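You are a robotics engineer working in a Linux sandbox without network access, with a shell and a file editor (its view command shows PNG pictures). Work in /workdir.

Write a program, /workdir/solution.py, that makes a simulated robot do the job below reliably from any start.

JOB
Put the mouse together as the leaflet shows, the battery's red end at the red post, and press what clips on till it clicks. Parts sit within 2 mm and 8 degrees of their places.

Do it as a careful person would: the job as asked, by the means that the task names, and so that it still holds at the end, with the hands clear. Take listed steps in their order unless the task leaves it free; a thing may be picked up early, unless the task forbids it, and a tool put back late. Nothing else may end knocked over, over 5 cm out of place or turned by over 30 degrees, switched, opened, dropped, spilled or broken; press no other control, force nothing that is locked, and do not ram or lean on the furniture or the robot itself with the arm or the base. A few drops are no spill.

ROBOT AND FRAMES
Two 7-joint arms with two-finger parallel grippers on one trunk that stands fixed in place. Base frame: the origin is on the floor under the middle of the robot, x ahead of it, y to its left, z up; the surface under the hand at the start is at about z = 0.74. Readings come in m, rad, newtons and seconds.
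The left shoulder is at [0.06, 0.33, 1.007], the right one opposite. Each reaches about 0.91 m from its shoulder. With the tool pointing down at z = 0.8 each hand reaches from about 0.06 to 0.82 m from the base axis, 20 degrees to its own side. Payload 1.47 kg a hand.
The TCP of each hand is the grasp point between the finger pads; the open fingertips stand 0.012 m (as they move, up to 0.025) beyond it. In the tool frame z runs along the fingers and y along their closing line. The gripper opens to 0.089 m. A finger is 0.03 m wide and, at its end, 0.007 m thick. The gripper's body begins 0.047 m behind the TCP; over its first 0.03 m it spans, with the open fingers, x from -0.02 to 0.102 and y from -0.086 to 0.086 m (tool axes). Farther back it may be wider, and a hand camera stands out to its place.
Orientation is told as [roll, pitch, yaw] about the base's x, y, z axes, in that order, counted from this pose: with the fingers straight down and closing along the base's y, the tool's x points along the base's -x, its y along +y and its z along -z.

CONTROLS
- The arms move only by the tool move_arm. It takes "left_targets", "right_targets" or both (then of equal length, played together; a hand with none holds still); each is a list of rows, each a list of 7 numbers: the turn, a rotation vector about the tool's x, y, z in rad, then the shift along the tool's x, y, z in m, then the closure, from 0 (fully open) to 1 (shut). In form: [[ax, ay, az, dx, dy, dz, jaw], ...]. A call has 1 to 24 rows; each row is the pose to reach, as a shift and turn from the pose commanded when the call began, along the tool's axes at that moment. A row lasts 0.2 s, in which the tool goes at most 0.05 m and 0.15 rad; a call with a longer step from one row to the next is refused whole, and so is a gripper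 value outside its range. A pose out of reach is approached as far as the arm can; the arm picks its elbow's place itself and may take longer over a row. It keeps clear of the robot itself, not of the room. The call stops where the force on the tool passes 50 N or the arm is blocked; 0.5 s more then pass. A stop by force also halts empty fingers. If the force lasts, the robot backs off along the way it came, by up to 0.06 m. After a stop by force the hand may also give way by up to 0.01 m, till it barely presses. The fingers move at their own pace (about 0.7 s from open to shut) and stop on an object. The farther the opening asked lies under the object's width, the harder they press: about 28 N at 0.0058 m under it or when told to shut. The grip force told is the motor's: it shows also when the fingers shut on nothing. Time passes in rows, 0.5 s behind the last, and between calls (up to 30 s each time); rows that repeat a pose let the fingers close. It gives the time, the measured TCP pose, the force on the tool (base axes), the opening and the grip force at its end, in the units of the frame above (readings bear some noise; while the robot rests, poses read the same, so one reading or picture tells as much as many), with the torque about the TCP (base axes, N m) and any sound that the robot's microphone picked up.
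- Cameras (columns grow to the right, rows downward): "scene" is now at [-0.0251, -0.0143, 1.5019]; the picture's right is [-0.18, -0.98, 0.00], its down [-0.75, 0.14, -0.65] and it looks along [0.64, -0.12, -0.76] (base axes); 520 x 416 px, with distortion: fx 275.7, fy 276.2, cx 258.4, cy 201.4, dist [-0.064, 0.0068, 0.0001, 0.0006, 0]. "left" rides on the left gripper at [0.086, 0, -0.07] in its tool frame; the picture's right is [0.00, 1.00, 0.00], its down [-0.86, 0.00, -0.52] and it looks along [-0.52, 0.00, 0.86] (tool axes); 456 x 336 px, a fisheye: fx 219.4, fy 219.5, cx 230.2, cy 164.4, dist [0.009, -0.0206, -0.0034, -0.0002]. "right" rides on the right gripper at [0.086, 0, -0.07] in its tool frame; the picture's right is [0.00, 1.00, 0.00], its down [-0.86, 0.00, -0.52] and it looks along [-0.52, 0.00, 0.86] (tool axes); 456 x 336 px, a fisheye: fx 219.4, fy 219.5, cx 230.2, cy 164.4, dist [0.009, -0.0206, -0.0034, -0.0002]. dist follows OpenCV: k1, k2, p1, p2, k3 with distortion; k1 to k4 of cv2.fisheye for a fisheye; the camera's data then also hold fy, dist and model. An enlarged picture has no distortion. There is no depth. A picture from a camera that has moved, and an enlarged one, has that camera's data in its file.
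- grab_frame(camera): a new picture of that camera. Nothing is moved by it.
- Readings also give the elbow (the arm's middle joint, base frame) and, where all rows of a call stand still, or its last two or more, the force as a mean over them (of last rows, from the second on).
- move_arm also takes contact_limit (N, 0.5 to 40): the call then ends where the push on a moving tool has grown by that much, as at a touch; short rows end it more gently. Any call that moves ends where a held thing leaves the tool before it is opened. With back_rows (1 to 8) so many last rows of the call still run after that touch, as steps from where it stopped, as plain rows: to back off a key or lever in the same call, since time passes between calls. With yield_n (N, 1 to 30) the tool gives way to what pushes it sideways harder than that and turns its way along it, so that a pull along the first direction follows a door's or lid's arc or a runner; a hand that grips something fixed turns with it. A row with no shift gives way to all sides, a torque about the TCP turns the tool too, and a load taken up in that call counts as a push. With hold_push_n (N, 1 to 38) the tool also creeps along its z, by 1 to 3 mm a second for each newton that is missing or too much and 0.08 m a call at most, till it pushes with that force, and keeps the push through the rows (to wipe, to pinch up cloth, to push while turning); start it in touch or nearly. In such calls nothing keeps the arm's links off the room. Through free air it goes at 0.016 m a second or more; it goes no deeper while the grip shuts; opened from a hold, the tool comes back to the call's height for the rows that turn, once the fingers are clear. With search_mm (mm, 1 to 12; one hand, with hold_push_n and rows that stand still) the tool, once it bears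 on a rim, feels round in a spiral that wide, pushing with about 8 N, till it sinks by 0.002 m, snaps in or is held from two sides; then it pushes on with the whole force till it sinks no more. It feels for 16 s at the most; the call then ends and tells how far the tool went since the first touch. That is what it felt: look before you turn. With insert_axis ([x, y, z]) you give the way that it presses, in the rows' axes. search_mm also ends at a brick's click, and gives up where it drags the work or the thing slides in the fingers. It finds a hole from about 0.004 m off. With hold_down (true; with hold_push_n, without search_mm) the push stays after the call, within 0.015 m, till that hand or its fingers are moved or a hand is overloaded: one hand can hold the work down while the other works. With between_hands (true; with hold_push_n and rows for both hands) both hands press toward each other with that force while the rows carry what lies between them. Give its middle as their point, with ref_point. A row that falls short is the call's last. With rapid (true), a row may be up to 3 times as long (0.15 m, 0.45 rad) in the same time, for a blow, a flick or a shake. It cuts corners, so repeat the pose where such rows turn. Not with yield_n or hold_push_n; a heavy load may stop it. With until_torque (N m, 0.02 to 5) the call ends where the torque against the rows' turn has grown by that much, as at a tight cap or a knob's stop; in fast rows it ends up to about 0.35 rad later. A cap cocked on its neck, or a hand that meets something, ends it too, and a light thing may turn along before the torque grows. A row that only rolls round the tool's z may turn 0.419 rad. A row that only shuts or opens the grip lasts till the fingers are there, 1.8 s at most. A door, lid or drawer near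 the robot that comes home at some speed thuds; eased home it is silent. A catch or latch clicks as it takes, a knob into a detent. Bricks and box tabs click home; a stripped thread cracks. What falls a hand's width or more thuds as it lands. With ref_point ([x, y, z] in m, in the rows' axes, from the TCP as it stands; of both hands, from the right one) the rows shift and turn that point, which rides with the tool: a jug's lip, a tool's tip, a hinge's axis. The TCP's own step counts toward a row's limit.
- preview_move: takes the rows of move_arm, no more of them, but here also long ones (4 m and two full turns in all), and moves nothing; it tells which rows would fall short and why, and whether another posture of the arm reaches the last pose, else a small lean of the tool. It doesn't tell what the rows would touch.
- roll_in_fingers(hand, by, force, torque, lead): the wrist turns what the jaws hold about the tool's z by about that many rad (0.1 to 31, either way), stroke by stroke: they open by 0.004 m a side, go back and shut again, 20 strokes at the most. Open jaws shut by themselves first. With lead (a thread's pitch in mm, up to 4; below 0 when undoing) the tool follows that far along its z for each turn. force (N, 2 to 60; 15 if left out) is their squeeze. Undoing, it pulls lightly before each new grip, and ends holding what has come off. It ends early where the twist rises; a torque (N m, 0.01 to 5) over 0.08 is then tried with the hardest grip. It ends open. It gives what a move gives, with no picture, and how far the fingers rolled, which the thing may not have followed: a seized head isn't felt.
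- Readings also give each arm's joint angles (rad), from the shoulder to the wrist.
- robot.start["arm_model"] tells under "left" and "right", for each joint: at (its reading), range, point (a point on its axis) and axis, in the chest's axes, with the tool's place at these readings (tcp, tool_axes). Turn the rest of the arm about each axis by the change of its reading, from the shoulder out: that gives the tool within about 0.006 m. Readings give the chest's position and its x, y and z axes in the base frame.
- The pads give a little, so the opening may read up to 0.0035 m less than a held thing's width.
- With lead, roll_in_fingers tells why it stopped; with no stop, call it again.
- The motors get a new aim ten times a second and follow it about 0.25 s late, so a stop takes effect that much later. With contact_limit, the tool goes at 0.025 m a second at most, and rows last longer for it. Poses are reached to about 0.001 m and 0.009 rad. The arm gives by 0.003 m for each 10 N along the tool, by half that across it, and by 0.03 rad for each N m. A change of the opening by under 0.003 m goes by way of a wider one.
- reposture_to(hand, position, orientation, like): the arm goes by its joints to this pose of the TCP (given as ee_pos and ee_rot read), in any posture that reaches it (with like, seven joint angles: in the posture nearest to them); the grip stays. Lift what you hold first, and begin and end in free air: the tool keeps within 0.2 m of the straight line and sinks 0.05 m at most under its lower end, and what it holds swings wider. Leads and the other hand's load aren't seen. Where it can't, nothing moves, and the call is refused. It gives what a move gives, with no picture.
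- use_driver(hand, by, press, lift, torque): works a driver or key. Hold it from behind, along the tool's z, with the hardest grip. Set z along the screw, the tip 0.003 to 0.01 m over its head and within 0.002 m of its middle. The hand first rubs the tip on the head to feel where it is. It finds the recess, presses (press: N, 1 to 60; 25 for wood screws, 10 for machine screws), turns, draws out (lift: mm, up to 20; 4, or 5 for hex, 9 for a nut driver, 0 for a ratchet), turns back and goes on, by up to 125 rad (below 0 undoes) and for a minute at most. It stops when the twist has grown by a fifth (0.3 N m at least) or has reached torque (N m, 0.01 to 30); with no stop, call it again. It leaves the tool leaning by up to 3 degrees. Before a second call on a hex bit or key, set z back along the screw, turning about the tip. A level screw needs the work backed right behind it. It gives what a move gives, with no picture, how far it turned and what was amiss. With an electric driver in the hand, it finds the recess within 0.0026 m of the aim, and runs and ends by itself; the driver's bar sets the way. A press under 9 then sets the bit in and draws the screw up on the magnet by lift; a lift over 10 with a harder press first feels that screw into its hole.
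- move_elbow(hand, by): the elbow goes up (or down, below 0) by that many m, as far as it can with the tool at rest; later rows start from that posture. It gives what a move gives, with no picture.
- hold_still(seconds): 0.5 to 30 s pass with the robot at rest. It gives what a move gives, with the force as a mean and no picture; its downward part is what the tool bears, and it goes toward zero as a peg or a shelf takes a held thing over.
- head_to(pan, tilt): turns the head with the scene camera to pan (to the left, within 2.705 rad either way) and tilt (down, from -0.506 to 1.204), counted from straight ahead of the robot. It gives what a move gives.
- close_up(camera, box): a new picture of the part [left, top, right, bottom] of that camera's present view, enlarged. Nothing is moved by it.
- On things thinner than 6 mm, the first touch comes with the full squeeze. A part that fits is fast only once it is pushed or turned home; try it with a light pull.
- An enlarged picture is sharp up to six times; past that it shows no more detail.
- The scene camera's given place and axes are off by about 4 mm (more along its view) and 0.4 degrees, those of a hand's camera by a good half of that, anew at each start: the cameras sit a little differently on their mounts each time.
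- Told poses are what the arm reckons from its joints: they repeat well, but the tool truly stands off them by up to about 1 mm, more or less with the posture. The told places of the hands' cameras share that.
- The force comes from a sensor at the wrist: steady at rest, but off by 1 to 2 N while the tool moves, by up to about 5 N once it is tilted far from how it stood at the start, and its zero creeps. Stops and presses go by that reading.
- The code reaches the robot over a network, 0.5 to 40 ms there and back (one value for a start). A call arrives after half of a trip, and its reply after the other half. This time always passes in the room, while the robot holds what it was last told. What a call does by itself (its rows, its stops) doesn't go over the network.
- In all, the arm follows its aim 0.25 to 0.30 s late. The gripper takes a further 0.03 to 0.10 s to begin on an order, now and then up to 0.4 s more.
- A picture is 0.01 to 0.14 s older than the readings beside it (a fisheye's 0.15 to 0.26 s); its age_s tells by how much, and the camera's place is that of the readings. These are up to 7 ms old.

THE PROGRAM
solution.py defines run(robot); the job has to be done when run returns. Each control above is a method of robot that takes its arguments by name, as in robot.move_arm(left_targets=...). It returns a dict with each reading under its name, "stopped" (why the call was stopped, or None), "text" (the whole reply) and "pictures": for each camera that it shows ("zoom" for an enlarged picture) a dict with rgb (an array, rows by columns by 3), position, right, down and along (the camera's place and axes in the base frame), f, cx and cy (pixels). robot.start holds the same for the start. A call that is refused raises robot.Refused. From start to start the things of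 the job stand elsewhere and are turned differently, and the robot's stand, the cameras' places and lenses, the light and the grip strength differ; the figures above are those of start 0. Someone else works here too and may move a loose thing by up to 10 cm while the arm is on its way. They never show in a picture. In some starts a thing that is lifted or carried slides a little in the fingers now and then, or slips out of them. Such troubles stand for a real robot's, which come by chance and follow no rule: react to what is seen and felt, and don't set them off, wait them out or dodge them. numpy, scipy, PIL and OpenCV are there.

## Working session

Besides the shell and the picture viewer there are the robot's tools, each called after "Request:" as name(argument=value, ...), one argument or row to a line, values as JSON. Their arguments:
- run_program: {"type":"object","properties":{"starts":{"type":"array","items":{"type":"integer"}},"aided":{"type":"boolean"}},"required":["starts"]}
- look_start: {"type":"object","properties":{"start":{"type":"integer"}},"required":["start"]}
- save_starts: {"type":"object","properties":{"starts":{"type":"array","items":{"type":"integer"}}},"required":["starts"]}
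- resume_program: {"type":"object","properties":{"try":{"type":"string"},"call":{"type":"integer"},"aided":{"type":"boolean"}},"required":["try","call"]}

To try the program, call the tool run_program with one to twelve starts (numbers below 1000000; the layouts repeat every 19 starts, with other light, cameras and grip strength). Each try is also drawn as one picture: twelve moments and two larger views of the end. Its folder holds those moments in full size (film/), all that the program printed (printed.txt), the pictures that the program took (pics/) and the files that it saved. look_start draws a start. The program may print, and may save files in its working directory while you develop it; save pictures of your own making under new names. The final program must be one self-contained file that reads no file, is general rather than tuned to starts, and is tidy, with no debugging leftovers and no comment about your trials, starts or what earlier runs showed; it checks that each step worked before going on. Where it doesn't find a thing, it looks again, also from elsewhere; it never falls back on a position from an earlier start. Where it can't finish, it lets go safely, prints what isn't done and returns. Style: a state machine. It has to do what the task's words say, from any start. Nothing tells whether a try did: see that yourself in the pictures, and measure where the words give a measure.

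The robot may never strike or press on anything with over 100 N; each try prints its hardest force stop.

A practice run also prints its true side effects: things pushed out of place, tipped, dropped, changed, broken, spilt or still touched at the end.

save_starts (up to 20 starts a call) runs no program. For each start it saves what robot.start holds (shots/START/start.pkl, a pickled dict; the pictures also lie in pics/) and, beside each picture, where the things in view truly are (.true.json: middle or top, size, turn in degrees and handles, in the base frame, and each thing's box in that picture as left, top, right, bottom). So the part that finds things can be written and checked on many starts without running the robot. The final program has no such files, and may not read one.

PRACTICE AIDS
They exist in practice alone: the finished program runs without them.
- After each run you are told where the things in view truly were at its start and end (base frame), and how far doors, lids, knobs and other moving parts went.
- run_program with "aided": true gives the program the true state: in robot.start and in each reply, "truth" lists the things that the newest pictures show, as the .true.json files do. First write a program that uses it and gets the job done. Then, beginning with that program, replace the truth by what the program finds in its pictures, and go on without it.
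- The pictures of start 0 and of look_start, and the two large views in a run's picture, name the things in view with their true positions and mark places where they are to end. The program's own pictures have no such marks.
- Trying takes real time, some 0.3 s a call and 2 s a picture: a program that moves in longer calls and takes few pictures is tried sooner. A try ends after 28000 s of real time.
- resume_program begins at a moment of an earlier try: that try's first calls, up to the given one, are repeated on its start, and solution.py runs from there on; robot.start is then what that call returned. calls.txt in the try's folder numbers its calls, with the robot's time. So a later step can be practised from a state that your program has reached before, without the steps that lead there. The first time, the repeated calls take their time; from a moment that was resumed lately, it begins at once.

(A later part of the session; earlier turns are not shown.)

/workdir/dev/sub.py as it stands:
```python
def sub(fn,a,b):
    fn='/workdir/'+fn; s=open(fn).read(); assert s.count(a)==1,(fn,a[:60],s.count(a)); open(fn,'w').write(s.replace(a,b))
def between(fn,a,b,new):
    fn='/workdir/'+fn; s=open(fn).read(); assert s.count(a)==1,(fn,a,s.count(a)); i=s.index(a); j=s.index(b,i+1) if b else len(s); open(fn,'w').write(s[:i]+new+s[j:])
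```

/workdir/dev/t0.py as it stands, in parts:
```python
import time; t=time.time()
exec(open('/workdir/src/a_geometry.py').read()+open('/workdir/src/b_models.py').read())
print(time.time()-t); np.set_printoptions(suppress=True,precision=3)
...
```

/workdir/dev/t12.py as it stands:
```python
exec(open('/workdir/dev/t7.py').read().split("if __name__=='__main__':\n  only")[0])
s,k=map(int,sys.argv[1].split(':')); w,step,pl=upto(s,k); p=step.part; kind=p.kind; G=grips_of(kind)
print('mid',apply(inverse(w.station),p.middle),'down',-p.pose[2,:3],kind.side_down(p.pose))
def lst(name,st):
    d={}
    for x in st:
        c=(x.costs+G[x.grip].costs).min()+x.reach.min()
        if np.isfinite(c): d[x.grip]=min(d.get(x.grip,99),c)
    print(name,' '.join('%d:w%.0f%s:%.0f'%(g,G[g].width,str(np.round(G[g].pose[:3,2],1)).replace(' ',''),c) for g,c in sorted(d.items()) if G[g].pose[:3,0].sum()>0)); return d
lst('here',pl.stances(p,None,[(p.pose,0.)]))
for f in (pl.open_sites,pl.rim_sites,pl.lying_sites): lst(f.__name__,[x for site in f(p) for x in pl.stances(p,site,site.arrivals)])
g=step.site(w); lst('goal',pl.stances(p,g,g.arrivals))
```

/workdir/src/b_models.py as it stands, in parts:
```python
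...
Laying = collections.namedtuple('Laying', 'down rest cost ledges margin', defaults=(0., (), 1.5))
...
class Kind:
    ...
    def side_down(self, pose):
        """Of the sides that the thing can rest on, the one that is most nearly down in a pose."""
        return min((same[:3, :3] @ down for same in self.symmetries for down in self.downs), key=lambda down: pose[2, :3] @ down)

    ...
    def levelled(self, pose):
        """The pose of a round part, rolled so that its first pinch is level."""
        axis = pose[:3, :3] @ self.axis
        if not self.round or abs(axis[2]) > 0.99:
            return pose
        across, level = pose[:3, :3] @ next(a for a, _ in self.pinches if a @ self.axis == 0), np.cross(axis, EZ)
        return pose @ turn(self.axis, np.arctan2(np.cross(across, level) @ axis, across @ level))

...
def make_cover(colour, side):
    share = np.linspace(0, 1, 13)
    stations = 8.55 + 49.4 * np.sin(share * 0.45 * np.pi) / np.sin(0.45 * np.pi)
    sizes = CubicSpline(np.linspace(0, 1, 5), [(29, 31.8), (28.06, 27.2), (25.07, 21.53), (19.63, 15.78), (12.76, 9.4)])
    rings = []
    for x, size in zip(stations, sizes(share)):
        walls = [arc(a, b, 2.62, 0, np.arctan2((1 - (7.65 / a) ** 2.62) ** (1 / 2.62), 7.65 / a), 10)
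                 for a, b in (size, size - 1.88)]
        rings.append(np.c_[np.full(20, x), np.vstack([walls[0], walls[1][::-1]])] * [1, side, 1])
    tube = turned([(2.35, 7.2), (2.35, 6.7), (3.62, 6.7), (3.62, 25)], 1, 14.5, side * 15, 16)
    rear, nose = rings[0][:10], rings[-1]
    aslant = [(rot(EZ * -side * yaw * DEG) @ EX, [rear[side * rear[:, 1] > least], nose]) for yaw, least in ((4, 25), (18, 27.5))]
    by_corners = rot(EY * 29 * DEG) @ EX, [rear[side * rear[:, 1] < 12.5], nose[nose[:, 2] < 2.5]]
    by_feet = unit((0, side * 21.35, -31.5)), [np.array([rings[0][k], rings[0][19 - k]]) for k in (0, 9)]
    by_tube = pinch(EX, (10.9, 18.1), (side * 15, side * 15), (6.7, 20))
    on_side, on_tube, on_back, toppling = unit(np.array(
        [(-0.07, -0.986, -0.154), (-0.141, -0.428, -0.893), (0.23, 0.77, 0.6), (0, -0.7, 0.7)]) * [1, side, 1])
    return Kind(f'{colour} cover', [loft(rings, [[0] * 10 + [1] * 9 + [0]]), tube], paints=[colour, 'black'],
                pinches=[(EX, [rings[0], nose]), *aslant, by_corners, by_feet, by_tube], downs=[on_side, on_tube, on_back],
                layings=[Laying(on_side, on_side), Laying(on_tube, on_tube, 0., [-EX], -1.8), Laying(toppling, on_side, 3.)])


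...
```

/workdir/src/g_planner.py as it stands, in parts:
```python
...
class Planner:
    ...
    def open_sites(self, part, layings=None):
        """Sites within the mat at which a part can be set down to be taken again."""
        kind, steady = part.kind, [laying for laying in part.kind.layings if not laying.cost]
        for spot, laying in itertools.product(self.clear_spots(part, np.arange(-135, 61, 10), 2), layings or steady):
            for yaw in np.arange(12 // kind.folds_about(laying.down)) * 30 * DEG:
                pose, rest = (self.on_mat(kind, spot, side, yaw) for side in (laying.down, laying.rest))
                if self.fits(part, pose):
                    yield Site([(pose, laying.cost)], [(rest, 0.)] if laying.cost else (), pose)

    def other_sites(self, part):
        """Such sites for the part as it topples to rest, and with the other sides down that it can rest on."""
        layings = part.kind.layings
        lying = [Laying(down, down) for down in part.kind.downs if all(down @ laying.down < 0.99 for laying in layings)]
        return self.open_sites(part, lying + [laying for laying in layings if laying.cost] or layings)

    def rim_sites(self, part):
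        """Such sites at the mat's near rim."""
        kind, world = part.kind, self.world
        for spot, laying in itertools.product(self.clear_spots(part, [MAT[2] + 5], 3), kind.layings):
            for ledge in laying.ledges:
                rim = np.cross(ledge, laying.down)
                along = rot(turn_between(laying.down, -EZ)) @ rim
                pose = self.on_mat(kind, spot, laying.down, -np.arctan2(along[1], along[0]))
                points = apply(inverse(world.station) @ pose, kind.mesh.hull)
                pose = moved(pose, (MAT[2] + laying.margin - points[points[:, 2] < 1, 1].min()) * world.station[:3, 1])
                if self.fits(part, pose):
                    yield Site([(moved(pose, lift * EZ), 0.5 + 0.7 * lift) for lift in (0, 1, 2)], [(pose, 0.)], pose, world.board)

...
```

```bash
cd /workdir && python - <<'EOF'
exec(open('/workdir/dev/sub.py').read())
sub('src/b_models.py',"[np.array([rings[0][k], rings[0][19 - k]]) for k in (0, 9)]","[rear[:1], rear[-1:]]")
between('src/g_planner.py',"    def other_sites","    def rim_sites",'''    def other_sites(self, part):
        """Such sites for the part as it topples to rest, and with the other sides down that it can rest on."""
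        kind, pose = part.kind, part.kind.levelled(part.pose)
        layings = [Laying(down, down) for down in kind.downs if all(down @ laying.down < 0.99 for laying in kind.layings)]
        if -pose[2, :3] @ kind.side_down(pose) < 0.99:
            layings.append(Laying(-pose[2, :3], kind.side_down(pose), 4.))
        return self.open_sites(part, layings + [laying for laying in kind.layings if laying.cost])

''')
sub('src/g_planner.py',"""        kind, steady = part.kind, [laying for laying in part.kind.layings if not laying.cost]
""","""        kind = part.kind
        layings = [laying for laying in kind.layings if not laying.cost] if layings is None else layings
""")
sub('src/g_planner.py',"layings or steady):","layings):")
EOF
python dev/t7.py 13 11; dev/go.sh
```

```text
13 11 grey c 59s r>mat[-0.30.8-0.5] c27 w38 22/22 g3.0,3.0^0 | l>S c18 w53 62/20 g3.0,1.0^5
built
```

Request:
run_program(
  starts=[1,3,5,7,8,9,10,11,13,14,16,18],
  aided=true,
)

```text
start 1: the program ran to its end; ended at 1138 s after 522 calls; force stops 0; side effects: none; picture: runs/026_start1/film.png
truly, at the start (base frame, m): yellow lens middle [0.464, -0.215, 0.747], turned 52.0 degrees; mouse circuit board middle [0.572, 0.032, 0.767], turned -90.0 degrees; mouse battery middle [0.703, 0.048, 0.758], turned 94.0 degrees; red microswitch middle [0.503, 0.029, 0.756], turned -70.0 degrees; white speed button middle [0.772, -0.176, 0.763], turned 142.0 degrees; pink button cover middle [0.546, -0.143, 0.761], turned -23.0 degrees; grey button cover middle [0.481, -0.088, 0.753], turned 86.0 degrees; pink palm shell middle [0.564, -0.214, 0.768], turned 113.0 degrees; green t-shirt middle [0.57, -0.572, 0.773], its own corners (two of the hem, then the upper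 outer ends) [[0.689, -0.609, 0.746], [0.577, -0.51, 0.746], [0.557, -0.536, 0.745], [0.613, -0.647, 0.745]], the middle of its top edge [0.505, -0.548, 0.749], 20% lying open; yellow basket middle [0.582, -0.566, 0.77], turned -90.0 degrees; green project board middle [0.637, -0.098, 0.753], turned -90.0 degrees
truly, at the end (base frame, m): brass weight middle [0.65, -0.094, 0.765], turned -13.0 degrees; yellow lens middle [0.668, -0.116, 0.764], turned 91.0 degrees; mouse circuit board middle [0.668, -0.127, 0.771], turned -89.0 degrees; grey scroll wheel middle [0.668, -0.137, 0.776], turned -88.0 degrees; mouse battery middle [0.667, -0.077, 0.763], turned -88.0 degrees; red microswitch middle [0.655, -0.132, 0.769], turned -89.0 degrees; white speed button middle [0.668, -0.115, 0.776], turned -89.0 degrees; pink button cover middle [0.686, -0.131, 0.774], turned -89.0 degrees; grey button cover middle [0.65, -0.132, 0.774], turned -88.0 degrees; pink palm shell middle [0.667, -0.072, 0.773], turned -89.0 degrees; blue t-shirt middle [0.569, 0.364, 0.773], its own corners (two of the hem, then the upper outer ends) [[0.689, 0.327, 0.746], [0.576, 0.426, 0.746], [0.557, 0.4, 0.745], [0.613, 0.289, 0.745]], the middle of its top edge [0.505, 0.388, 0.749], 20% lying open; cream basket middle [0.582, 0.37, 0.77], turned -90.0 degrees; green t-shirt middle [0.57, -0.572, 0.773], its own corners (two of the hem, then the upper outer ends) [[0.689, -0.609, 0.746], [0.577, -0.51, 0.746], [0.557, -0.536, 0.745], [0.613, -0.647, 0.745]], the middle of its top edge [0.505, -0.548, 0.749], 20% lying open; yellow basket middle [0.582, -0.566, 0.77], turned -90.0 degrees
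1 The mouse is put together.

start 3: the program ran to its end; ended at 1466 s after 671 calls; force stops 0; side effects: none; picture: runs/026_start3/film.png
truly, at the start (base frame, m): brass weight middle [0.562, 0.175, 0.759], turned -164.0 degrees; mouse circuit board middle [0.572, 0.132, 0.767], turned -90.0 degrees; mouse battery middle [0.664, 0.104, 0.758], turned 147.0 degrees; white speed button middle [0.471, 0.133, 0.747], turned -91.0 degrees; pink button cover middle [0.553, -0.078, 0.761], turned 43.0 degrees; grey button cover middle [0.773, 0.078, 0.76], turned -37.0 degrees; pink palm shell middle [0.76, -0.249, 0.768], turned -8.0 degrees; green project board middle [0.637, 0.002, 0.753], turned -90.0 degrees; black mouse base middle [0.667, 0.002, 0.761], turned -90.0 degrees; blue t-shirt middle [0.569, 0.464, 0.773], its own corners (two of the hem, then the upper outer ends) [[0.689, 0.427, 0.746], [0.576, 0.526, 0.746], [0.557, 0.5, 0.745], [0.613, 0.389, 0.745]], the middle of its top edge [0.505, 0.488, 0.749], 20% lying open; cream basket middle [0.582, 0.47, 0.77], turned -90.0 degrees; green t-shirt middle [0.57, -0.472, 0.773], its own corners (two of the hem, then the upper outer ends) [[0.689, -0.509, 0.746], [0.577, -0.41, 0.746], [0.557, -0.436, 0.745], [0.613, -0.547, 0.745]], the middle of its top edge [0.505, -0.448, 0.749], 20% lying open
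truly, at the end (base frame, m): brass weight middle [0.684, 0.006, 0.765], turned -173.0 degrees; mouse circuit board middle [0.667, -0.028, 0.771], turned -90.0 degrees; grey scroll wheel middle [0.667, -0.038, 0.776], turned -90.0 degrees; mouse battery middle [0.667, 0.022, 0.763], turned -90.0 degrees; red microswitch middle [0.68, -0.032, 0.769], turned 90.0 degrees; white speed button middle [0.667, -0.016, 0.776], turned 90.0 degrees; pink button cover middle [0.686, -0.032, 0.774], turned -90.0 degrees; grey button cover middle [0.649, -0.032, 0.774], turned -90.0 degrees; pink palm shell middle [0.668, 0.027, 0.773], turned -90.0 degrees; blue t-shirt middle [0.569, 0.464, 0.773], its own corners (two of the hem, then the upper outer ends) [[0.689, 0.427, 0.746], [0.576, 0.526, 0.746], [0.557, 0.5, 0.745], [0.613, 0.389, 0.745]], the middle of its top edge [0.505, 0.488, 0.749], 20% lying open; green t-shirt middle [0.57, -0.472, 0.773], its own corners (two of the hem, then the upper outer ends) [[0.689, -0.509, 0.746], [0.577, -0.41, 0.746], [0.557, -0.436, 0.745], [0.613, -0.547, 0.745]], the middle of its top edge [0.505, -0.448, 0.749], 20% lying open; yellow basket middle [0.582, -0.466, 0.77], turned -90.0 degrees; cream basket middle [0.582, 0.47, 0.77], turned -90.0 degrees
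1 The mouse is put together.

start 5: the program ran to its end; ended at 1771 s after 741 calls; force stops 0; side effects: none; picture: runs/026_start5/film.png
truly, at the start (base frame, m): brass weight middle [0.58, -0.204, 0.759], turned -172.0 degrees; yellow lens middle [0.713, 0.022, 0.758], turned -91.0 degrees; mouse circuit board middle [0.572, -0.018, 0.767], turned -90.0 degrees; mouse battery middle [0.667, 0.07, 0.758], turned -55.0 degrees; white speed button middle [0.463, -0.147, 0.752], turned -136.0 degrees; pink button cover middle [0.58, -0.146, 0.761], turned -31.0 degrees; grey button cover middle [0.733, -0.337, 0.761], turned 130.0 degrees; pink palm shell middle [0.58, -0.407, 0.768], turned -2.0 degrees; green t-shirt middle [0.569, -0.622, 0.773], its own corners (two of the hem, then the upper outer ends) [[0.689, -0.659, 0.746], [0.576, -0.56, 0.746], [0.557, -0.587, 0.745], [0.613, -0.697, 0.745]], the middle of its top edge [0.505, -0.599, 0.749], 20% lying open; blue t-shirt middle [0.569, 0.314, 0.773], its own corners (two of the hem, then the upper outer ends) [[0.689, 0.277, 0.746], [0.576, 0.376, 0.746], [0.557, 0.349, 0.745], [0.613, 0.239, 0.745]], the middle of its top edge [0.505, 0.337, 0.749], 20% lying open; yellow basket middle [0.582, -0.616, 0.77], turned -90.0 degrees; green project board middle [0.637, -0.148, 0.753], turned -90.0 degrees; cream basket middle [0.582, 0.32, 0.77], turned -90.0 degrees; black mouse base middle [0.667, -0.148, 0.761], turned -90.0 degrees
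truly, at the end (base frame, m): brass weight middle [0.685, -0.142, 0.763], turned 179.0 degrees; mouse circuit board middle [0.668, -0.177, 0.768], turned -90.0 degrees; mouse battery middle [0.668, -0.126, 0.762], turned -91.0 degrees; white speed button middle [0.668, -0.165, 0.774], turned -90.0 degrees; pink button cover middle [0.686, -0.181, 0.771], turned -91.0 degrees; grey button cover middle [0.649, -0.18, 0.771], turned -90.0 degrees; pink palm shell middle [0.623, -0.414, 0.768], turned -1.0 degrees; blue t-shirt middle [0.569, 0.314, 0.773], its own corners (two of the hem, then the upper outer ends) [[0.689, 0.277, 0.746], [0.576, 0.376, 0.746], [0.557, 0.349, 0.745], [0.613, 0.239, 0.745]], the middle of its top edge [0.505, 0.337, 0.749], 20% lying open; cream basket middle [0.582, 0.32, 0.77], turned -90.0 degrees; green t-shirt middle [0.569, -0.622, 0.773], its own corners (two of the hem, then the upper outer ends) [[0.689, -0.659, 0.746], [0.576, -0.56, 0.746], [0.557, -0.587, 0.745], [0.613, -0.697, 0.745]], the middle of its top edge [0.505, -0.599, 0.749], 20% lying open; yellow basket middle [0.582, -0.616, 0.77], turned -90.0 degrees; green project board middle [0.637, -0.148, 0.753], turned -90.0 degrees
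7 Not done; still to go in: palm shell

start 7: the program ran to its end; ended at 2422 s after 1009 calls; force stops 0; side effects: none; picture: runs/026_start7/film.png
truly, at the start (base frame, m): blue receiver middle [0.523, 0.21, 0.759], turned -106.0 degrees; brass weight middle [0.694, 0.285, 0.759], turned -101.0 degrees; yellow lens middle [0.649, 0.092, 0.758], turned -105.0 degrees; mouse circuit board middle [0.572, 0.132, 0.767], turned -90.0 degrees; mouse battery middle [0.799, 0.359, 0.747], turned -48.0 degrees; red microswitch middle [0.484, 0.272, 0.743], turned -73.0 degrees; white speed button middle [0.681, 0.145, 0.763], turned -128.0 degrees; pink button cover middle [0.544, -0.002, 0.761], turned 172.0 degrees; grey button cover middle [0.644, -0.25, 0.761], turned -74.0 degrees; pink palm shell middle [0.547, 0.053, 0.768], turned -49.0 degrees; green project board middle [0.637, 0.002, 0.753], turned -90.0 degrees; black mouse base middle [0.667, 0.002, 0.761], turned -90.0 degrees; blue t-shirt middle [0.569, 0.464, 0.773], its own corners (two of the hem, then the upper outer ends) [[0.689, 0.427, 0.746], [0.576, 0.526, 0.746], [0.557, 0.499, 0.745], [0.613, 0.389, 0.745]], the middle of its top edge [0.505, 0.487, 0.749], 20% lying open; cream basket middle [0.582, 0.47, 0.77], turned -90.0 degrees
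truly, at the end (base frame, m): mouse circuit board middle [0.667, -0.028, 0.768], turned -90.0 degrees; grey scroll wheel middle [0.667, -0.037, 0.773], turned -90.0 degrees; mouse battery middle [0.667, 0.023, 0.763], turned -90.0 degrees; red microswitch middle [0.654, -0.032, 0.766], turned 90.0 degrees; white speed button middle [0.667, -0.016, 0.774], turned 89.0 degrees; pink button cover middle [0.685, -0.031, 0.771], turned -90.0 degrees; grey button cover middle [0.649, -0.031, 0.771], turned -90.0 degrees; pink palm shell middle [0.667, 0.028, 0.772], turned -90.0 degrees; blue t-shirt middle [0.569, 0.464, 0.773], its own corners (two of the hem, then the upper outer ends) [[0.689, 0.427, 0.746], [0.576, 0.526, 0.746], [0.557, 0.499, 0.745], [0.613, 0.389, 0.745]], the middle of its top edge [0.505, 0.487, 0.749], 20% lying open; green t-shirt middle [0.569, -0.472, 0.773], its own corners (two of the hem, then the upper outer ends) [[0.689, -0.509, 0.746], [0.576, -0.41, 0.746], [0.557, -0.437, 0.745], [0.613, -0.547, 0.745]], the middle of its top edge [0.505, -0.449, 0.749], 20% lying open; cream basket middle [0.582, 0.47, 0.77], turned -90.0 degrees; yellow basket middle [0.582, -0.466, 0.77], turned -90.0 degrees
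19 The mouse is put together.

start 8: the program ran to its end; ended at 2396 s after 909 calls; force stops 0; side effects: none; picture: runs/026_start8/film.png
truly, at the start (base frame, m): blue receiver middle [0.624, 0.153, 0.759], turned -89.0 degrees; brass weight middle [0.628, -0.155, 0.759], turned -163.0 degrees; yellow lens middle [0.471, -0.072, 0.745], turned -10.0 degrees; mouse circuit board middle [0.572, 0.082, 0.767], turned -90.0 degrees; grey scroll wheel middle [0.732, -0.173, 0.764], turned -90.0 degrees; mouse battery middle [0.76, 0.185, 0.758], turned -70.0 degrees; white speed button middle [0.574, 0.016, 0.763], turned 109.0 degrees; pink button cover middle [0.794, 0.079, 0.755], turned 139.0 degrees; grey button cover middle [0.577, -0.019, 0.761], turned 27.0 degrees; pink palm shell middle [0.48, 0.005, 0.766], turned 161.0 degrees; blue t-shirt middle [0.569, 0.414, 0.773], its own corners (two of the hem, then the upper outer ends) [[0.689, 0.377, 0.746], [0.576, 0.476, 0.746], [0.557, 0.449, 0.745], [0.613, 0.339, 0.745]], the middle of its top edge [0.505, 0.437, 0.749], 20% lying open; cream basket middle [0.582, 0.42, 0.77], turned -90.0 degrees; green project board middle [0.637, -0.048, 0.753], turned -90.0 degrees; black mouse base middle [0.667, -0.048, 0.761], turned -90.0 degrees
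truly, at the end (base frame, m): blue receiver middle [0.681, -0.019, 0.763], turned -90.0 degrees; brass weight middle [0.685, -0.043, 0.763], turned -169.0 degrees; yellow lens middle [0.668, -0.065, 0.762], turned -90.0 degrees; mouse circuit board middle [0.668, -0.077, 0.768], turned -90.0 degrees; grey scroll wheel middle [0.668, -0.087, 0.773], turned -90.0 degrees; mouse battery middle [0.668, -0.027, 0.762], turned -90.0 degrees; white speed button middle [0.667, -0.065, 0.774], turned 90.0 degrees; pink button cover middle [0.519, -0.115, 0.755], turned -111.0 degrees; grey button cover middle [0.577, -0.019, 0.761], turned 27.0 degrees; pink palm shell middle [0.48, 0.005, 0.766], turned 162.0 degrees; blue t-shirt middle [0.569, 0.414, 0.773], its own corners (two of the hem, then the upper outer ends) [[0.689, 0.377, 0.746], [0.576, 0.476, 0.746], [0.557, 0.449, 0.745], [0.613, 0.339, 0.745]], the middle of its top edge [0.505, 0.437, 0.749], 20% lying open; cream basket middle [0.582, 0.42, 0.77], turned -90.0 degrees; green t-shirt middle [0.569, -0.522, 0.773], its own corners (two of the hem, then the upper outer ends) [[0.689, -0.559, 0.746], [0.576, -0.46, 0.746], [0.557, -0.487, 0.745], [0.613, -0.597, 0.745]], the middle of its top edge [0.505, -0.499, 0.749], 20% lying open; yellow basket middle [0.582, -0.516, 0.77], turned -90.0 degrees
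7 Not done; still to go in: pink cover, grey cover, palm shell

start 9: the program ran to its end; ended at 989 s after 438 calls; force stops 0; side effects: none; picture: runs/026_start9/film.png
truly, at the start (base frame, m): brass weight middle [0.475, 0.048, 0.748], turned -77.0 degrees; brass weight middle [0.618, 0.004, 0.759], turned -72.0 degrees; yellow lens middle [0.547, -0.205, 0.758], turned -176.0 degrees; mouse circuit board middle [0.572, 0.082, 0.767], turned -90.0 degrees; mouse battery middle [0.707, 0.265, 0.754], turned -118.0 degrees; white speed button middle [0.735, -0.331, 0.763], turned 157.0 degrees; pink button cover middle [0.473, -0.105, 0.756], turned -171.0 degrees; grey button cover middle [0.489, -0.262, 0.756], turned 57.0 degrees; pink palm shell middle [0.58, -0.103, 0.768], turned 84.0 degrees; blue t-shirt middle [0.569, 0.414, 0.773], its own corners (two of the hem, then the upper outer ends) [[0.689, 0.377, 0.746], [0.576, 0.476, 0.746], [0.557, 0.45, 0.745], [0.613, 0.339, 0.745]], the middle of its top edge [0.505, 0.438, 0.749], 20% lying open; cream basket middle [0.582, 0.42, 0.77], turned -90.0 degrees; green project board middle [0.637, -0.048, 0.753], turned -90.0 degrees; black mouse base middle [0.667, -0.048, 0.761], turned -90.0 degrees
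truly, at the end (base frame, m): brass weight middle [0.475, 0.048, 0.748], turned -77.0 degrees; brass weight middle [0.618, 0.004, 0.759], turned -72.0 degrees; yellow lens middle [0.547, -0.205, 0.758], turned -176.0 degrees; mouse circuit board middle [0.572, 0.082, 0.767], turned -90.0 degrees; mouse battery middle [0.703, 0.266, 0.754], turned -120.0 degrees; white speed button middle [0.735, -0.331, 0.763], turned 157.0 degrees; pink button cover middle [0.473, -0.105, 0.756], turned -171.0 degrees; grey button cover middle [0.488, -0.262, 0.756], turned 57.0 degrees; pink palm shell middle [0.58, -0.103, 0.768], turned 84.0 degrees; blue t-shirt middle [0.567, 0.415, 0.773], its own corners (two of the hem, then the upper outer ends) [[0.686, 0.377, 0.746], [0.575, 0.477, 0.746], [0.555, 0.451, 0.745], [0.61, 0.34, 0.745]], the middle of its top edge [0.503, 0.44, 0.749], 20% lying open; cream basket middle [0.579, 0.422, 0.77], turned -91.0 degrees; green t-shirt middle [0.57, -0.522, 0.773], its own corners (two of the hem, then the upper outer ends) [[0.689, -0.559, 0.746], [0.577, -0.46, 0.746], [0.557, -0.486, 0.745], [0.613, -0.597, 0.745]], the middle of its top edge [0.505, -0.498, 0.749], 20% lying open; yellow basket middle [0.582, -0.516, 0.77], turned -90.0 degrees
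17 Not done; still to go in: battery, weight, weight, lens, circuit board, microswitch, microswitch, scroll wheel, speed button, pink cover, grey cover, palm shell

start 10: the program ran to its end; ended at 2250 s after 1060 calls; force stops 0; side effects: none; picture: runs/026_start10/film.png
truly, at the start (base frame, m): blue receiver middle [0.587, 0.207, 0.759], turned -9.0 degrees; yellow lens middle [0.701, 0.266, 0.758], turned 21.0 degrees; mouse circuit board middle [0.572, 0.132, 0.767], turned -90.0 degrees; grey scroll wheel middle [0.732, -0.123, 0.764], turned -90.0 degrees; mouse battery middle [0.794, 0.15, 0.747], turned 89.0 degrees; white speed button middle [0.53, 0.132, 0.763], turned -76.0 degrees; pink button cover middle [0.577, -0.058, 0.761], turned -107.0 degrees; grey button cover middle [0.604, -0.28, 0.761], turned -109.0 degrees; pink palm shell middle [0.715, -0.255, 0.768], turned -69.0 degrees; green project board middle [0.637, 0.002, 0.753], turned -90.0 degrees; black mouse base middle [0.667, 0.002, 0.761], turned -90.0 degrees; blue t-shirt middle [0.569, 0.464, 0.773], its own corners (two of the hem, then the upper outer ends) [[0.689, 0.427, 0.746], [0.576, 0.526, 0.746], [0.557, 0.499, 0.745], [0.613, 0.389, 0.745]], the middle of its top edge [0.505, 0.487, 0.749], 20% lying open; cream basket middle [0.582, 0.47, 0.77], turned -90.0 degrees; green t-shirt middle [0.569, -0.472, 0.773], its own corners (two of the hem, then the upper outer ends) [[0.689, -0.509, 0.746], [0.576, -0.41, 0.746], [0.557, -0.437, 0.745], [0.613, -0.547, 0.745]], the middle of its top edge [0.505, -0.449, 0.749], 20% lying open; yellow basket middle [0.582, -0.466, 0.77], turned -90.0 degrees
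truly, at the end (base frame, m): mouse circuit board middle [0.669, -0.027, 0.77], turned -91.0 degrees; grey scroll wheel middle [0.668, -0.037, 0.775], turned -89.0 degrees; mouse battery middle [0.67, 0.023, 0.765], turned -90.0 degrees; white speed button middle [0.669, -0.015, 0.776], turned -91.0 degrees; pink button cover middle [0.688, -0.031, 0.774], turned -91.0 degrees; grey button cover middle [0.651, -0.031, 0.771], turned -90.0 degrees; pink palm shell middle [0.67, 0.028, 0.774], turned -91.0 degrees; blue t-shirt middle [0.569, 0.464, 0.773], its own corners (two of the hem, then the upper outer ends) [[0.689, 0.427, 0.746], [0.576, 0.526, 0.746], [0.557, 0.499, 0.745], [0.613, 0.389, 0.745]], the middle of its top edge [0.505, 0.487, 0.749], 20% lying open; green t-shirt middle [0.569, -0.472, 0.773], its own corners (two of the hem, then the upper outer ends) [[0.689, -0.509, 0.746], [0.576, -0.41, 0.746], [0.557, -0.437, 0.745], [0.613, -0.547, 0.745]], the middle of its top edge [0.505, -0.449, 0.749], 20% lying open; yellow basket middle [0.582, -0.466, 0.77], turned -90.0 degrees; cream basket middle [0.582, 0.47, 0.77], turned -90.0 degrees
24 Not done; still to go in: palm shell

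start 11: the program ran to its end; ended at 2419 s after 919 calls; force stops 0; side effects: none; picture: runs/026_start11/film.png
truly, at the start (base frame, m): blue receiver middle [0.539, 0.135, 0.759], turned -138.0 degrees; brass weight middle [0.639, 0.245, 0.759], turned -41.0 degrees; brass weight middle [0.518, 0.207, 0.759], turned -141.0 degrees; yellow lens middle [0.603, 0.134, 0.758], turned 155.0 degrees; mouse circuit board middle [0.572, 0.082, 0.767], turned -90.0 degrees; grey scroll wheel middle [0.732, -0.173, 0.764], turned -90.0 degrees; mouse battery middle [0.816, 0.137, 0.747], turned -93.0 degrees; red microswitch middle [0.504, 0.044, 0.756], turned -12.0 degrees; white speed button middle [0.61, -0.058, 0.763], turned 163.0 degrees; pink button cover middle [0.597, -0.254, 0.761], turned -94.0 degrees; grey button cover middle [0.796, -0.075, 0.744], turned -110.0 degrees; pink palm shell middle [0.525, -0.093, 0.768], turned 38.0 degrees; blue t-shirt middle [0.569, 0.414, 0.773], its own corners (two of the hem, then the upper outer ends) [[0.689, 0.377, 0.746], [0.576, 0.476, 0.746], [0.557, 0.45, 0.745], [0.613, 0.339, 0.745]], the middle of its top edge [0.505, 0.438, 0.749], 20% lying open; cream basket middle [0.582, 0.42, 0.77], turned -90.0 degrees; green project board middle [0.637, -0.048, 0.753], turned -90.0 degrees; black mouse base middle [0.667, -0.048, 0.761], turned -90.0 degrees
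truly, at the end (base frame, m): blue receiver middle [0.681, -0.018, 0.763], turned -90.0 degrees; brass weight middle [0.65, -0.042, 0.763], turned -107.0 degrees; brass weight middle [0.685, -0.042, 0.763], turned -178.0 degrees; yellow lens middle [0.668, -0.064, 0.762], turned 90.0 degrees; mouse circuit board middle [0.668, -0.076, 0.768], turned -90.0 degrees; grey scroll wheel middle [0.668, -0.086, 0.773], turned -90.0 degrees; mouse battery middle [0.667, -0.026, 0.762], turned -90.0 degrees; red microswitch middle [0.655, -0.08, 0.766], turned -89.0 degrees; white speed button middle [0.668, -0.064, 0.774], turned -90.0 degrees; pink button cover middle [0.546, 0.019, 0.755], turned 97.0 degrees; grey button cover middle [0.796, -0.075, 0.744], turned -110.0 degrees; pink palm shell middle [0.525, -0.093, 0.768], turned 38.0 degrees; blue t-shirt middle [0.569, 0.414, 0.773], its own corners (two of the hem, then the upper outer ends) [[0.689, 0.377, 0.746], [0.576, 0.476, 0.746], [0.557, 0.45, 0.745], [0.613, 0.339, 0.745]], the middle of its top edge [0.505, 0.438, 0.749], 20% lying open; cream basket middle [0.582, 0.42, 0.77], turned -90.0 degrees; green t-shirt middle [0.57, -0.522, 0.773], its own corners (two of the hem, then the upper outer ends) [[0.689, -0.559, 0.746], [0.577, -0.46, 0.746], [0.557, -0.486, 0.745], [0.613, -0.597, 0.745]], the middle of its top edge [0.505, -0.498, 0.749], 20% lying open; yellow basket middle [0.582, -0.516, 0.77], turned -90.0 degrees
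4 Not done; still to go in: pink cover, grey cover, palm shell

start 13: the program ran to its end; ended at 1214 s after 562 calls; force stops 0; side effects: none; picture: runs/026_start13/film.png
truly, at the start (base frame, m): brass weight middle [0.467, 0.223, 0.746], turned -91.0 degrees; mouse circuit board middle [0.572, 0.082, 0.767], turned -90.0 degrees; mouse battery middle [0.811, 0.222, 0.747], turned -29.0 degrees; white speed button middle [0.703, -0.189, 0.763], turned -69.0 degrees; pink button cover middle [0.536, -0.313, 0.761], turned -95.0 degrees; grey button cover middle [0.773, -0.043, 0.757], turned -178.0 degrees; pink palm shell middle [0.524, -0.067, 0.768], turned -15.0 degrees; green project board middle [0.637, -0.048, 0.753], turned -90.0 degrees; black mouse base middle [0.667, -0.048, 0.761], turned -90.0 degrees
truly, at the end (base frame, m): brass weight middle [0.651, -0.042, 0.763], turned -90.0 degrees; mouse circuit board middle [0.668, -0.076, 0.768], turned -89.0 degrees; mouse battery middle [0.667, -0.026, 0.763], turned -90.0 degrees; white speed button middle [0.668, -0.064, 0.774], turned 91.0 degrees; pink button cover middle [0.536, -0.313, 0.761], turned -95.0 degrees; grey button cover middle [0.773, -0.043, 0.757], turned -178.0 degrees; pink palm shell middle [0.524, -0.067, 0.768], turned -15.0 degrees; blue t-shirt middle [0.569, 0.414, 0.773], its own corners (two of the hem, then the upper outer ends) [[0.689, 0.377, 0.746], [0.576, 0.476, 0.746], [0.557, 0.45, 0.745], [0.613, 0.339, 0.745]], the middle of its top edge [0.505, 0.438, 0.749], 20% lying open; cream basket middle [0.582, 0.42, 0.77], turned -90.0 degrees; green t-shirt middle [0.57, -0.522, 0.773], its own corners (two of the hem, then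 the upper outer ends) [[0.689, -0.559, 0.746], [0.577, -0.46, 0.746], [0.557, -0.486, 0.745], [0.613, -0.597, 0.745]], the middle of its top edge [0.505, -0.498, 0.749], 20% lying open; yellow basket middle [0.582, -0.516, 0.77], turned -90.0 degrees
17 Not done; still to go in: pink cover, grey cover, palm shell

start 14: the program ran to its end; ended at 1093 s after 481 calls; force stops 0; side effects: none; picture: runs/026_start14/film.png
truly, at the start (base frame, m): brass weight middle [0.73, 0.223, 0.759], turned -134.0 degrees; brass weight middle [0.476, 0.172, 0.748], turned 139.0 degrees; yellow lens middle [0.752, 0.301, 0.758], turned -176.0 degrees; mouse circuit board middle [0.572, 0.132, 0.767], turned -90.0 degrees; grey scroll wheel middle [0.732, -0.123, 0.764], turned -90.0 degrees; mouse battery middle [0.803, 0.161, 0.747], turned 107.0 degrees; red microswitch middle [0.506, 0.091, 0.756], turned -68.0 degrees; white speed button middle [0.678, -0.158, 0.763], turned 25.0 degrees; pink button cover middle [0.478, -0.11, 0.756], turned -170.0 degrees; grey button cover middle [0.774, -0.252, 0.76], turned 36.0 degrees; pink palm shell middle [0.481, -0.01, 0.766], turned -2.0 degrees; blue t-shirt middle [0.569, 0.464, 0.773], its own corners (two of the hem, then the upper outer ends) [[0.689, 0.427, 0.746], [0.576, 0.526, 0.746], [0.557, 0.5, 0.745], [0.613, 0.389, 0.745]], the middle of its top edge [0.505, 0.488, 0.749], 20% lying open; cream basket middle [0.582, 0.47, 0.77], turned -90.0 degrees; green project board middle [0.637, 0.002, 0.753], turned -90.0 degrees; black mouse base middle [0.667, 0.002, 0.761], turned -90.0 degrees; green t-shirt middle [0.57, -0.472, 0.773], its own corners (two of the hem, then the upper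 outer ends) [[0.689, -0.509, 0.746], [0.577, -0.41, 0.746], [0.557, -0.436, 0.745], [0.613, -0.547, 0.745]], the middle of its top edge [0.505, -0.448, 0.749], 20% lying open
truly, at the end (base frame, m): brass weight middle [0.73, 0.223, 0.759], turned -134.0 degrees; brass weight middle [0.476, 0.172, 0.748], turned 139.0 degrees; yellow lens middle [0.752, 0.301, 0.758], turned -176.0 degrees; mouse circuit board middle [0.572, 0.132, 0.767], turned -90.0 degrees; grey scroll wheel middle [0.732, -0.123, 0.764], turned -90.0 degrees; mouse battery middle [0.665, 0.024, 0.762], turned -89.0 degrees; red microswitch middle [0.506, 0.091, 0.756], turned -68.0 degrees; white speed button middle [0.678, -0.158, 0.763], turned 25.0 degrees; pink button cover middle [0.478, -0.11, 0.756], turned -170.0 degrees; grey button cover middle [0.774, -0.252, 0.76], turned 35.0 degrees; pink palm shell middle [0.481, -0.01, 0.766], turned -2.0 degrees; green t-shirt middle [0.57, -0.472, 0.773], its own corners (two of the hem, then the upper outer ends) [[0.689, -0.509, 0.746], [0.577, -0.41, 0.746], [0.557, -0.436, 0.745], [0.613, -0.547, 0.745]], the middle of its top edge [0.505, -0.448, 0.749], 20% lying open; blue t-shirt middle [0.569, 0.464, 0.773], its own corners (two of the hem, then the upper outer ends) [[0.689, 0.427, 0.746], [0.576, 0.526, 0.746], [0.557, 0.5, 0.745], [0.613, 0.389, 0.745]], the middle of its top edge [0.505, 0.488, 0.749], 20% lying open; yellow basket middle [0.582, -0.466, 0.77], turned -90.0 degrees; cream basket middle [0.582, 0.47, 0.77], turned -90.0 degrees
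17 Not done; still to go in: battery, weight, weight, lens, circuit board, microswitch, microswitch, scroll wheel, speed button, pink cover, grey cover, palm shell

start 16: the program ran to its end; ended at 2403 s after 1160 calls; force stops 0; side effects: none; picture: runs/026_start16/film.png
truly, at the start (base frame, m): blue receiver middle [0.523, -0.15, 0.759], turned 107.0 degrees; brass weight middle [0.622, -0.126, 0.759], turned -90.0 degrees; brass weight middle [0.523, 0.167, 0.759], turned -138.0 degrees; yellow lens middle [0.633, -0.212, 0.758], turned 97.0 degrees; mouse circuit board middle [0.572, 0.082, 0.767], turned -90.0 degrees; mouse battery middle [0.703, 0.225, 0.758], turned 14.0 degrees; white speed button middle [0.478, 0.093, 0.746], turned 102.0 degrees; pink button cover middle [0.548, 0.006, 0.761], turned 99.0 degrees; grey button cover middle [0.807, -0.002, 0.75], turned -64.0 degrees; pink palm shell middle [0.705, -0.292, 0.768], turned 91.0 degrees; green project board middle [0.637, -0.048, 0.753], turned -90.0 degrees; black mouse base middle [0.667, -0.048, 0.761], turned -90.0 degrees; blue t-shirt middle [0.569, 0.414, 0.773], its own corners (two of the hem, then the upper outer ends) [[0.689, 0.377, 0.746], [0.576, 0.476, 0.746], [0.557, 0.45, 0.745], [0.613, 0.339, 0.745]], the middle of its top edge [0.505, 0.438, 0.749], 20% lying open; green t-shirt middle [0.57, -0.522, 0.773], its own corners (two of the hem, then the upper outer ends) [[0.689, -0.559, 0.746], [0.577, -0.46, 0.746], [0.557, -0.486, 0.745], [0.613, -0.597, 0.745]], the middle of its top edge [0.505, -0.498, 0.749], 20% lying open; cream basket middle [0.582, 0.42, 0.77], turned -90.0 degrees; yellow basket middle [0.582, -0.516, 0.77],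 turned -90.0 degrees
truly, at the end (base frame, m): blue receiver middle [0.681, -0.019, 0.763], turned 91.0 degrees; brass weight middle [0.684, -0.043, 0.763], turned -112.0 degrees; brass weight middle [0.65, -0.043, 0.763], turned 168.0 degrees; yellow lens middle [0.667, -0.065, 0.762], turned 90.0 degrees; mouse circuit board middle [0.668, -0.077, 0.768], turned -90.0 degrees; grey scroll wheel middle [0.668, -0.087, 0.773], turned -89.0 degrees; mouse battery middle [0.667, -0.027, 0.763], turned -90.0 degrees; red microswitch middle [0.655, -0.081, 0.766], turned -89.0 degrees; white speed button middle [0.667, -0.065, 0.774], turned 91.0 degrees; pink button cover middle [0.686, -0.081, 0.771], turned -90.0 degrees; grey button cover middle [0.649, -0.081, 0.771], turned -89.0 degrees; pink palm shell middle [0.667, -0.022, 0.772], turned -90.0 degrees; blue t-shirt middle [0.569, 0.414, 0.773], its own corners (two of the hem, then the upper outer ends) [[0.689, 0.377, 0.746], [0.576, 0.476, 0.746], [0.557, 0.45, 0.745], [0.613, 0.339, 0.745]], the middle of its top edge [0.505, 0.438, 0.749], 20% lying open; green t-shirt middle [0.57, -0.522, 0.773], its own corners (two of the hem, then the upper outer ends) [[0.689, -0.559, 0.746], [0.577, -0.46, 0.746], [0.557, -0.486, 0.745], [0.613, -0.597, 0.745]], the middle of its top edge [0.505, -0.498, 0.749], 20% lying open; cream basket middle [0.582, 0.42, 0.77], turned -90.0 degrees; yellow basket middle [0.582, -0.516, 0.77], turned -90.0 degrees
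solution.py:2131: UserWarning: Gimbal lock detected. Setting third angle to zero since it is not possible to uniquely determine all angles.
  if not self.scout.locate(part, self.nearest_arm(part.middle)):
12 The mouse is put together.

start 18: the program ran to its end; ended at 1413 s after 633 calls; force stops 0; side effects: none; picture: runs/026_start18/film.png
truly, at the start (base frame, m): blue receiver middle [0.562, -0.094, 0.759], turned -86.0 degrees; brass weight middle [0.659, -0.133, 0.759], turned 107.0 degrees; yellow lens middle [0.67, -0.205, 0.758], turned -33.0 degrees; mouse circuit board middle [0.572, 0.082, 0.767], turned -90.0 degrees; mouse battery middle [0.667, 0.201, 0.758], turned -54.0 degrees; white speed button middle [0.803, 0.036, 0.747], turned 92.0 degrees; pink button cover middle [0.695, 0.047, 0.761], turned -46.0 degrees; grey button cover middle [0.546, -0.254, 0.761], turned 129.0 degrees; pink palm shell middle [0.491, -0.151, 0.764], turned -68.0 degrees; green project board middle [0.637, -0.048, 0.753], turned -90.0 degrees; black mouse base middle [0.667, -0.048, 0.761], turned -90.0 degrees; blue t-shirt middle [0.569, 0.414, 0.773], its own corners (two of the hem, then the upper outer ends) [[0.689, 0.377, 0.746], [0.576, 0.476, 0.746], [0.557, 0.45, 0.745], [0.613, 0.339, 0.745]], the middle of its top edge [0.505, 0.438, 0.749], 20% lying open; cream basket middle [0.582, 0.42, 0.77], turned -90.0 degrees; green t-shirt middle [0.57, -0.522, 0.773], its own corners (two of the hem, then the upper outer ends) [[0.689, -0.559, 0.746], [0.577, -0.46, 0.746], [0.557, -0.486, 0.745], [0.613, -0.597, 0.745]], the middle of its top edge [0.505, -0.498, 0.749], 20% lying open
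truly, at the end (base frame, m): blue receiver middle [0.681, -0.019, 0.763], turned -89.0 degrees; brass weight middle [0.684, -0.043, 0.763], turned 102.0 degrees; yellow lens middle [0.667, -0.065, 0.762], turned 90.0 degrees; mouse circuit board middle [0.668, -0.077, 0.768], turned -89.0 degrees; grey scroll wheel middle [0.668, -0.087, 0.773], turned -89.0 degrees; mouse battery middle [0.667, -0.027, 0.763], turned -90.0 degrees; red microswitch middle [0.681, -0.081, 0.766], turned 89.0 degrees; white speed button middle [0.667, -0.065, 0.774], turned 90.0 degrees; pink button cover middle [0.686, -0.081, 0.771], turned -89.0 degrees; grey button cover middle [0.649, -0.081, 0.771], turned -90.0 degrees; pink palm shell middle [0.667, -0.022, 0.772], turned -91.0 degrees; blue t-shirt middle [0.569, 0.414, 0.773], its own corners (two of the hem, then the upper outer ends) [[0.689, 0.377, 0.746], [0.576, 0.476, 0.746], [0.557, 0.45, 0.745], [0.613, 0.339, 0.745]], the middle of its top edge [0.505, 0.438, 0.749], 20% lying open; green t-shirt middle [0.57, -0.522, 0.773], its own corners (two of the hem, then the upper outer ends) [[0.689, -0.559, 0.746], [0.577, -0.46, 0.746], [0.557, -0.486, 0.745], [0.613, -0.597, 0.745]], the middle of its top edge [0.505, -0.498, 0.749], 20% lying open; cream basket middle [0.582, 0.42, 0.77], turned -90.0 degrees; yellow basket middle [0.582, -0.516, 0.77], turned -90.0 degrees
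2 The mouse is put together.
```

```bash
cd /workdir; cat > dev/fails.sh <<'EOF'
#!/bin/bash
# compact list of failures per run
for d in /workdir/runs/$1*; do echo -n "${d##*start}: "; awk '/=== step/{s=$0; sub(/.*=== step /,"",s); sub(/ .*/,"",s)} /!!!/{m=$0; sub(/.*!!! /,"",m); gsub(/the |is |where it |was |thought to be/,"",m); m=s" "substr(m,1,'${2:-48}'); if(!(m in c)) o[n++]=m; c[m]++} END{for(i=0;i<n;i++) if (o[i]!~/mouse put/) printf "[%s]%s ",o[i],(c[o[i]]>1?"x"c[o[i]]:""); print ""}' $d/notes.txt; done
EOF
chmod +x dev/fails.sh; dev/fails.sh 026
```

```text
1: 
10: [1 carry: left arm: stopped in row 10 (left hand): ] [1 locate: battery not ] [5 carry: right arm: stopped in row 11 (right hand)] [10 take: fingers shut to 46.7 mm on pink cover, not] [10 recover: right arm: stopped in row 3 (right hand] [10 take: fingers shut to 46.4 mm on pink cover, not] [11 carry: right arm: stopped in row 13 (right hand)] [12 carry: palm shell does not sit in fingers as it ]x12 [12 place: right arm: arm fell short] [12 recover: right arm: arm fell short] [12 place: left arm: arm fell short] [12 recover: left arm: arm fell short] [12 Not done; still to go in: palm shell] 
11: [4 check: lens does not sit in its seat] [10 take: fingers shut to 46.4 mm on pink cover, not] [10 take: left arm: stopped in row 2 (left hand): he] [10 Not done; still to go in: pink cover, grey cover] 
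13: [10 shove: no clear way for right hand]x16 [10 Not done; still to go in: pink cover, grey cover] 
14: [1 carry: left arm: stopped in row 14 (left hand): ] [1 locate: battery not ]x14 [1 check: battery does not sit in its seat] [1 Not done; still to go in: battery, weight, weigh] 
16: [9 place: speed button stays 1.9 mm above its place]x2 [9 place: speed button stays 1.8 mm above its place] [9 place: speed button stays 2.0 mm above its place]x2 [9 place: speed button stays 1.7 mm above its place] [10 take: fingers shut to 46.0 mm on pink cover, not] [11 take: fingers shut to 51.3 mm on grey cover, not] [11 carry: grey cover does not sit in fingers as it ]x3 
18: [10 take: fingers shut to 46.7 mm on pink cover, not] 
3: 
5: [10 take: right arm: stopped in row 2 (right hand): ] [11 take: right arm: stopped in row 2 (right hand): ]x2 [11 carry: right arm: stopped in row 18 (right hand)] [12 shove: no clear way for right hand]x2 [12 Not done; still to go in: palm shell] 
7: [4 carry: lens does not sit in fingers as it should] [7 take: no clear way for left hand]x3 [7 take: fingers shut to 5.6 mm on microswitch, not] [9 locate: speed button not ] [10 take: fingers shut to 46.1 mm on pink cover, not]x2 [10 carry: left arm: stopped in row 2 (left hand): h] [10 take: fingers shut to 46.4 mm on pink cover, not]x5 [10 take: fingers shut to 47.2 mm on pink cover, not] [11 shove: no clear way for right hand]x2 [11 take: right arm: stopped in row 2 (right hand): ] 
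8: [10 carry: no clear way for right hand]x6 [10 Not done; still to go in: pink cover, grey cover] 
9: [1 carry: no clear way for left hand]x16 [1 Not done; still to go in: battery, weight, weigh] 
```

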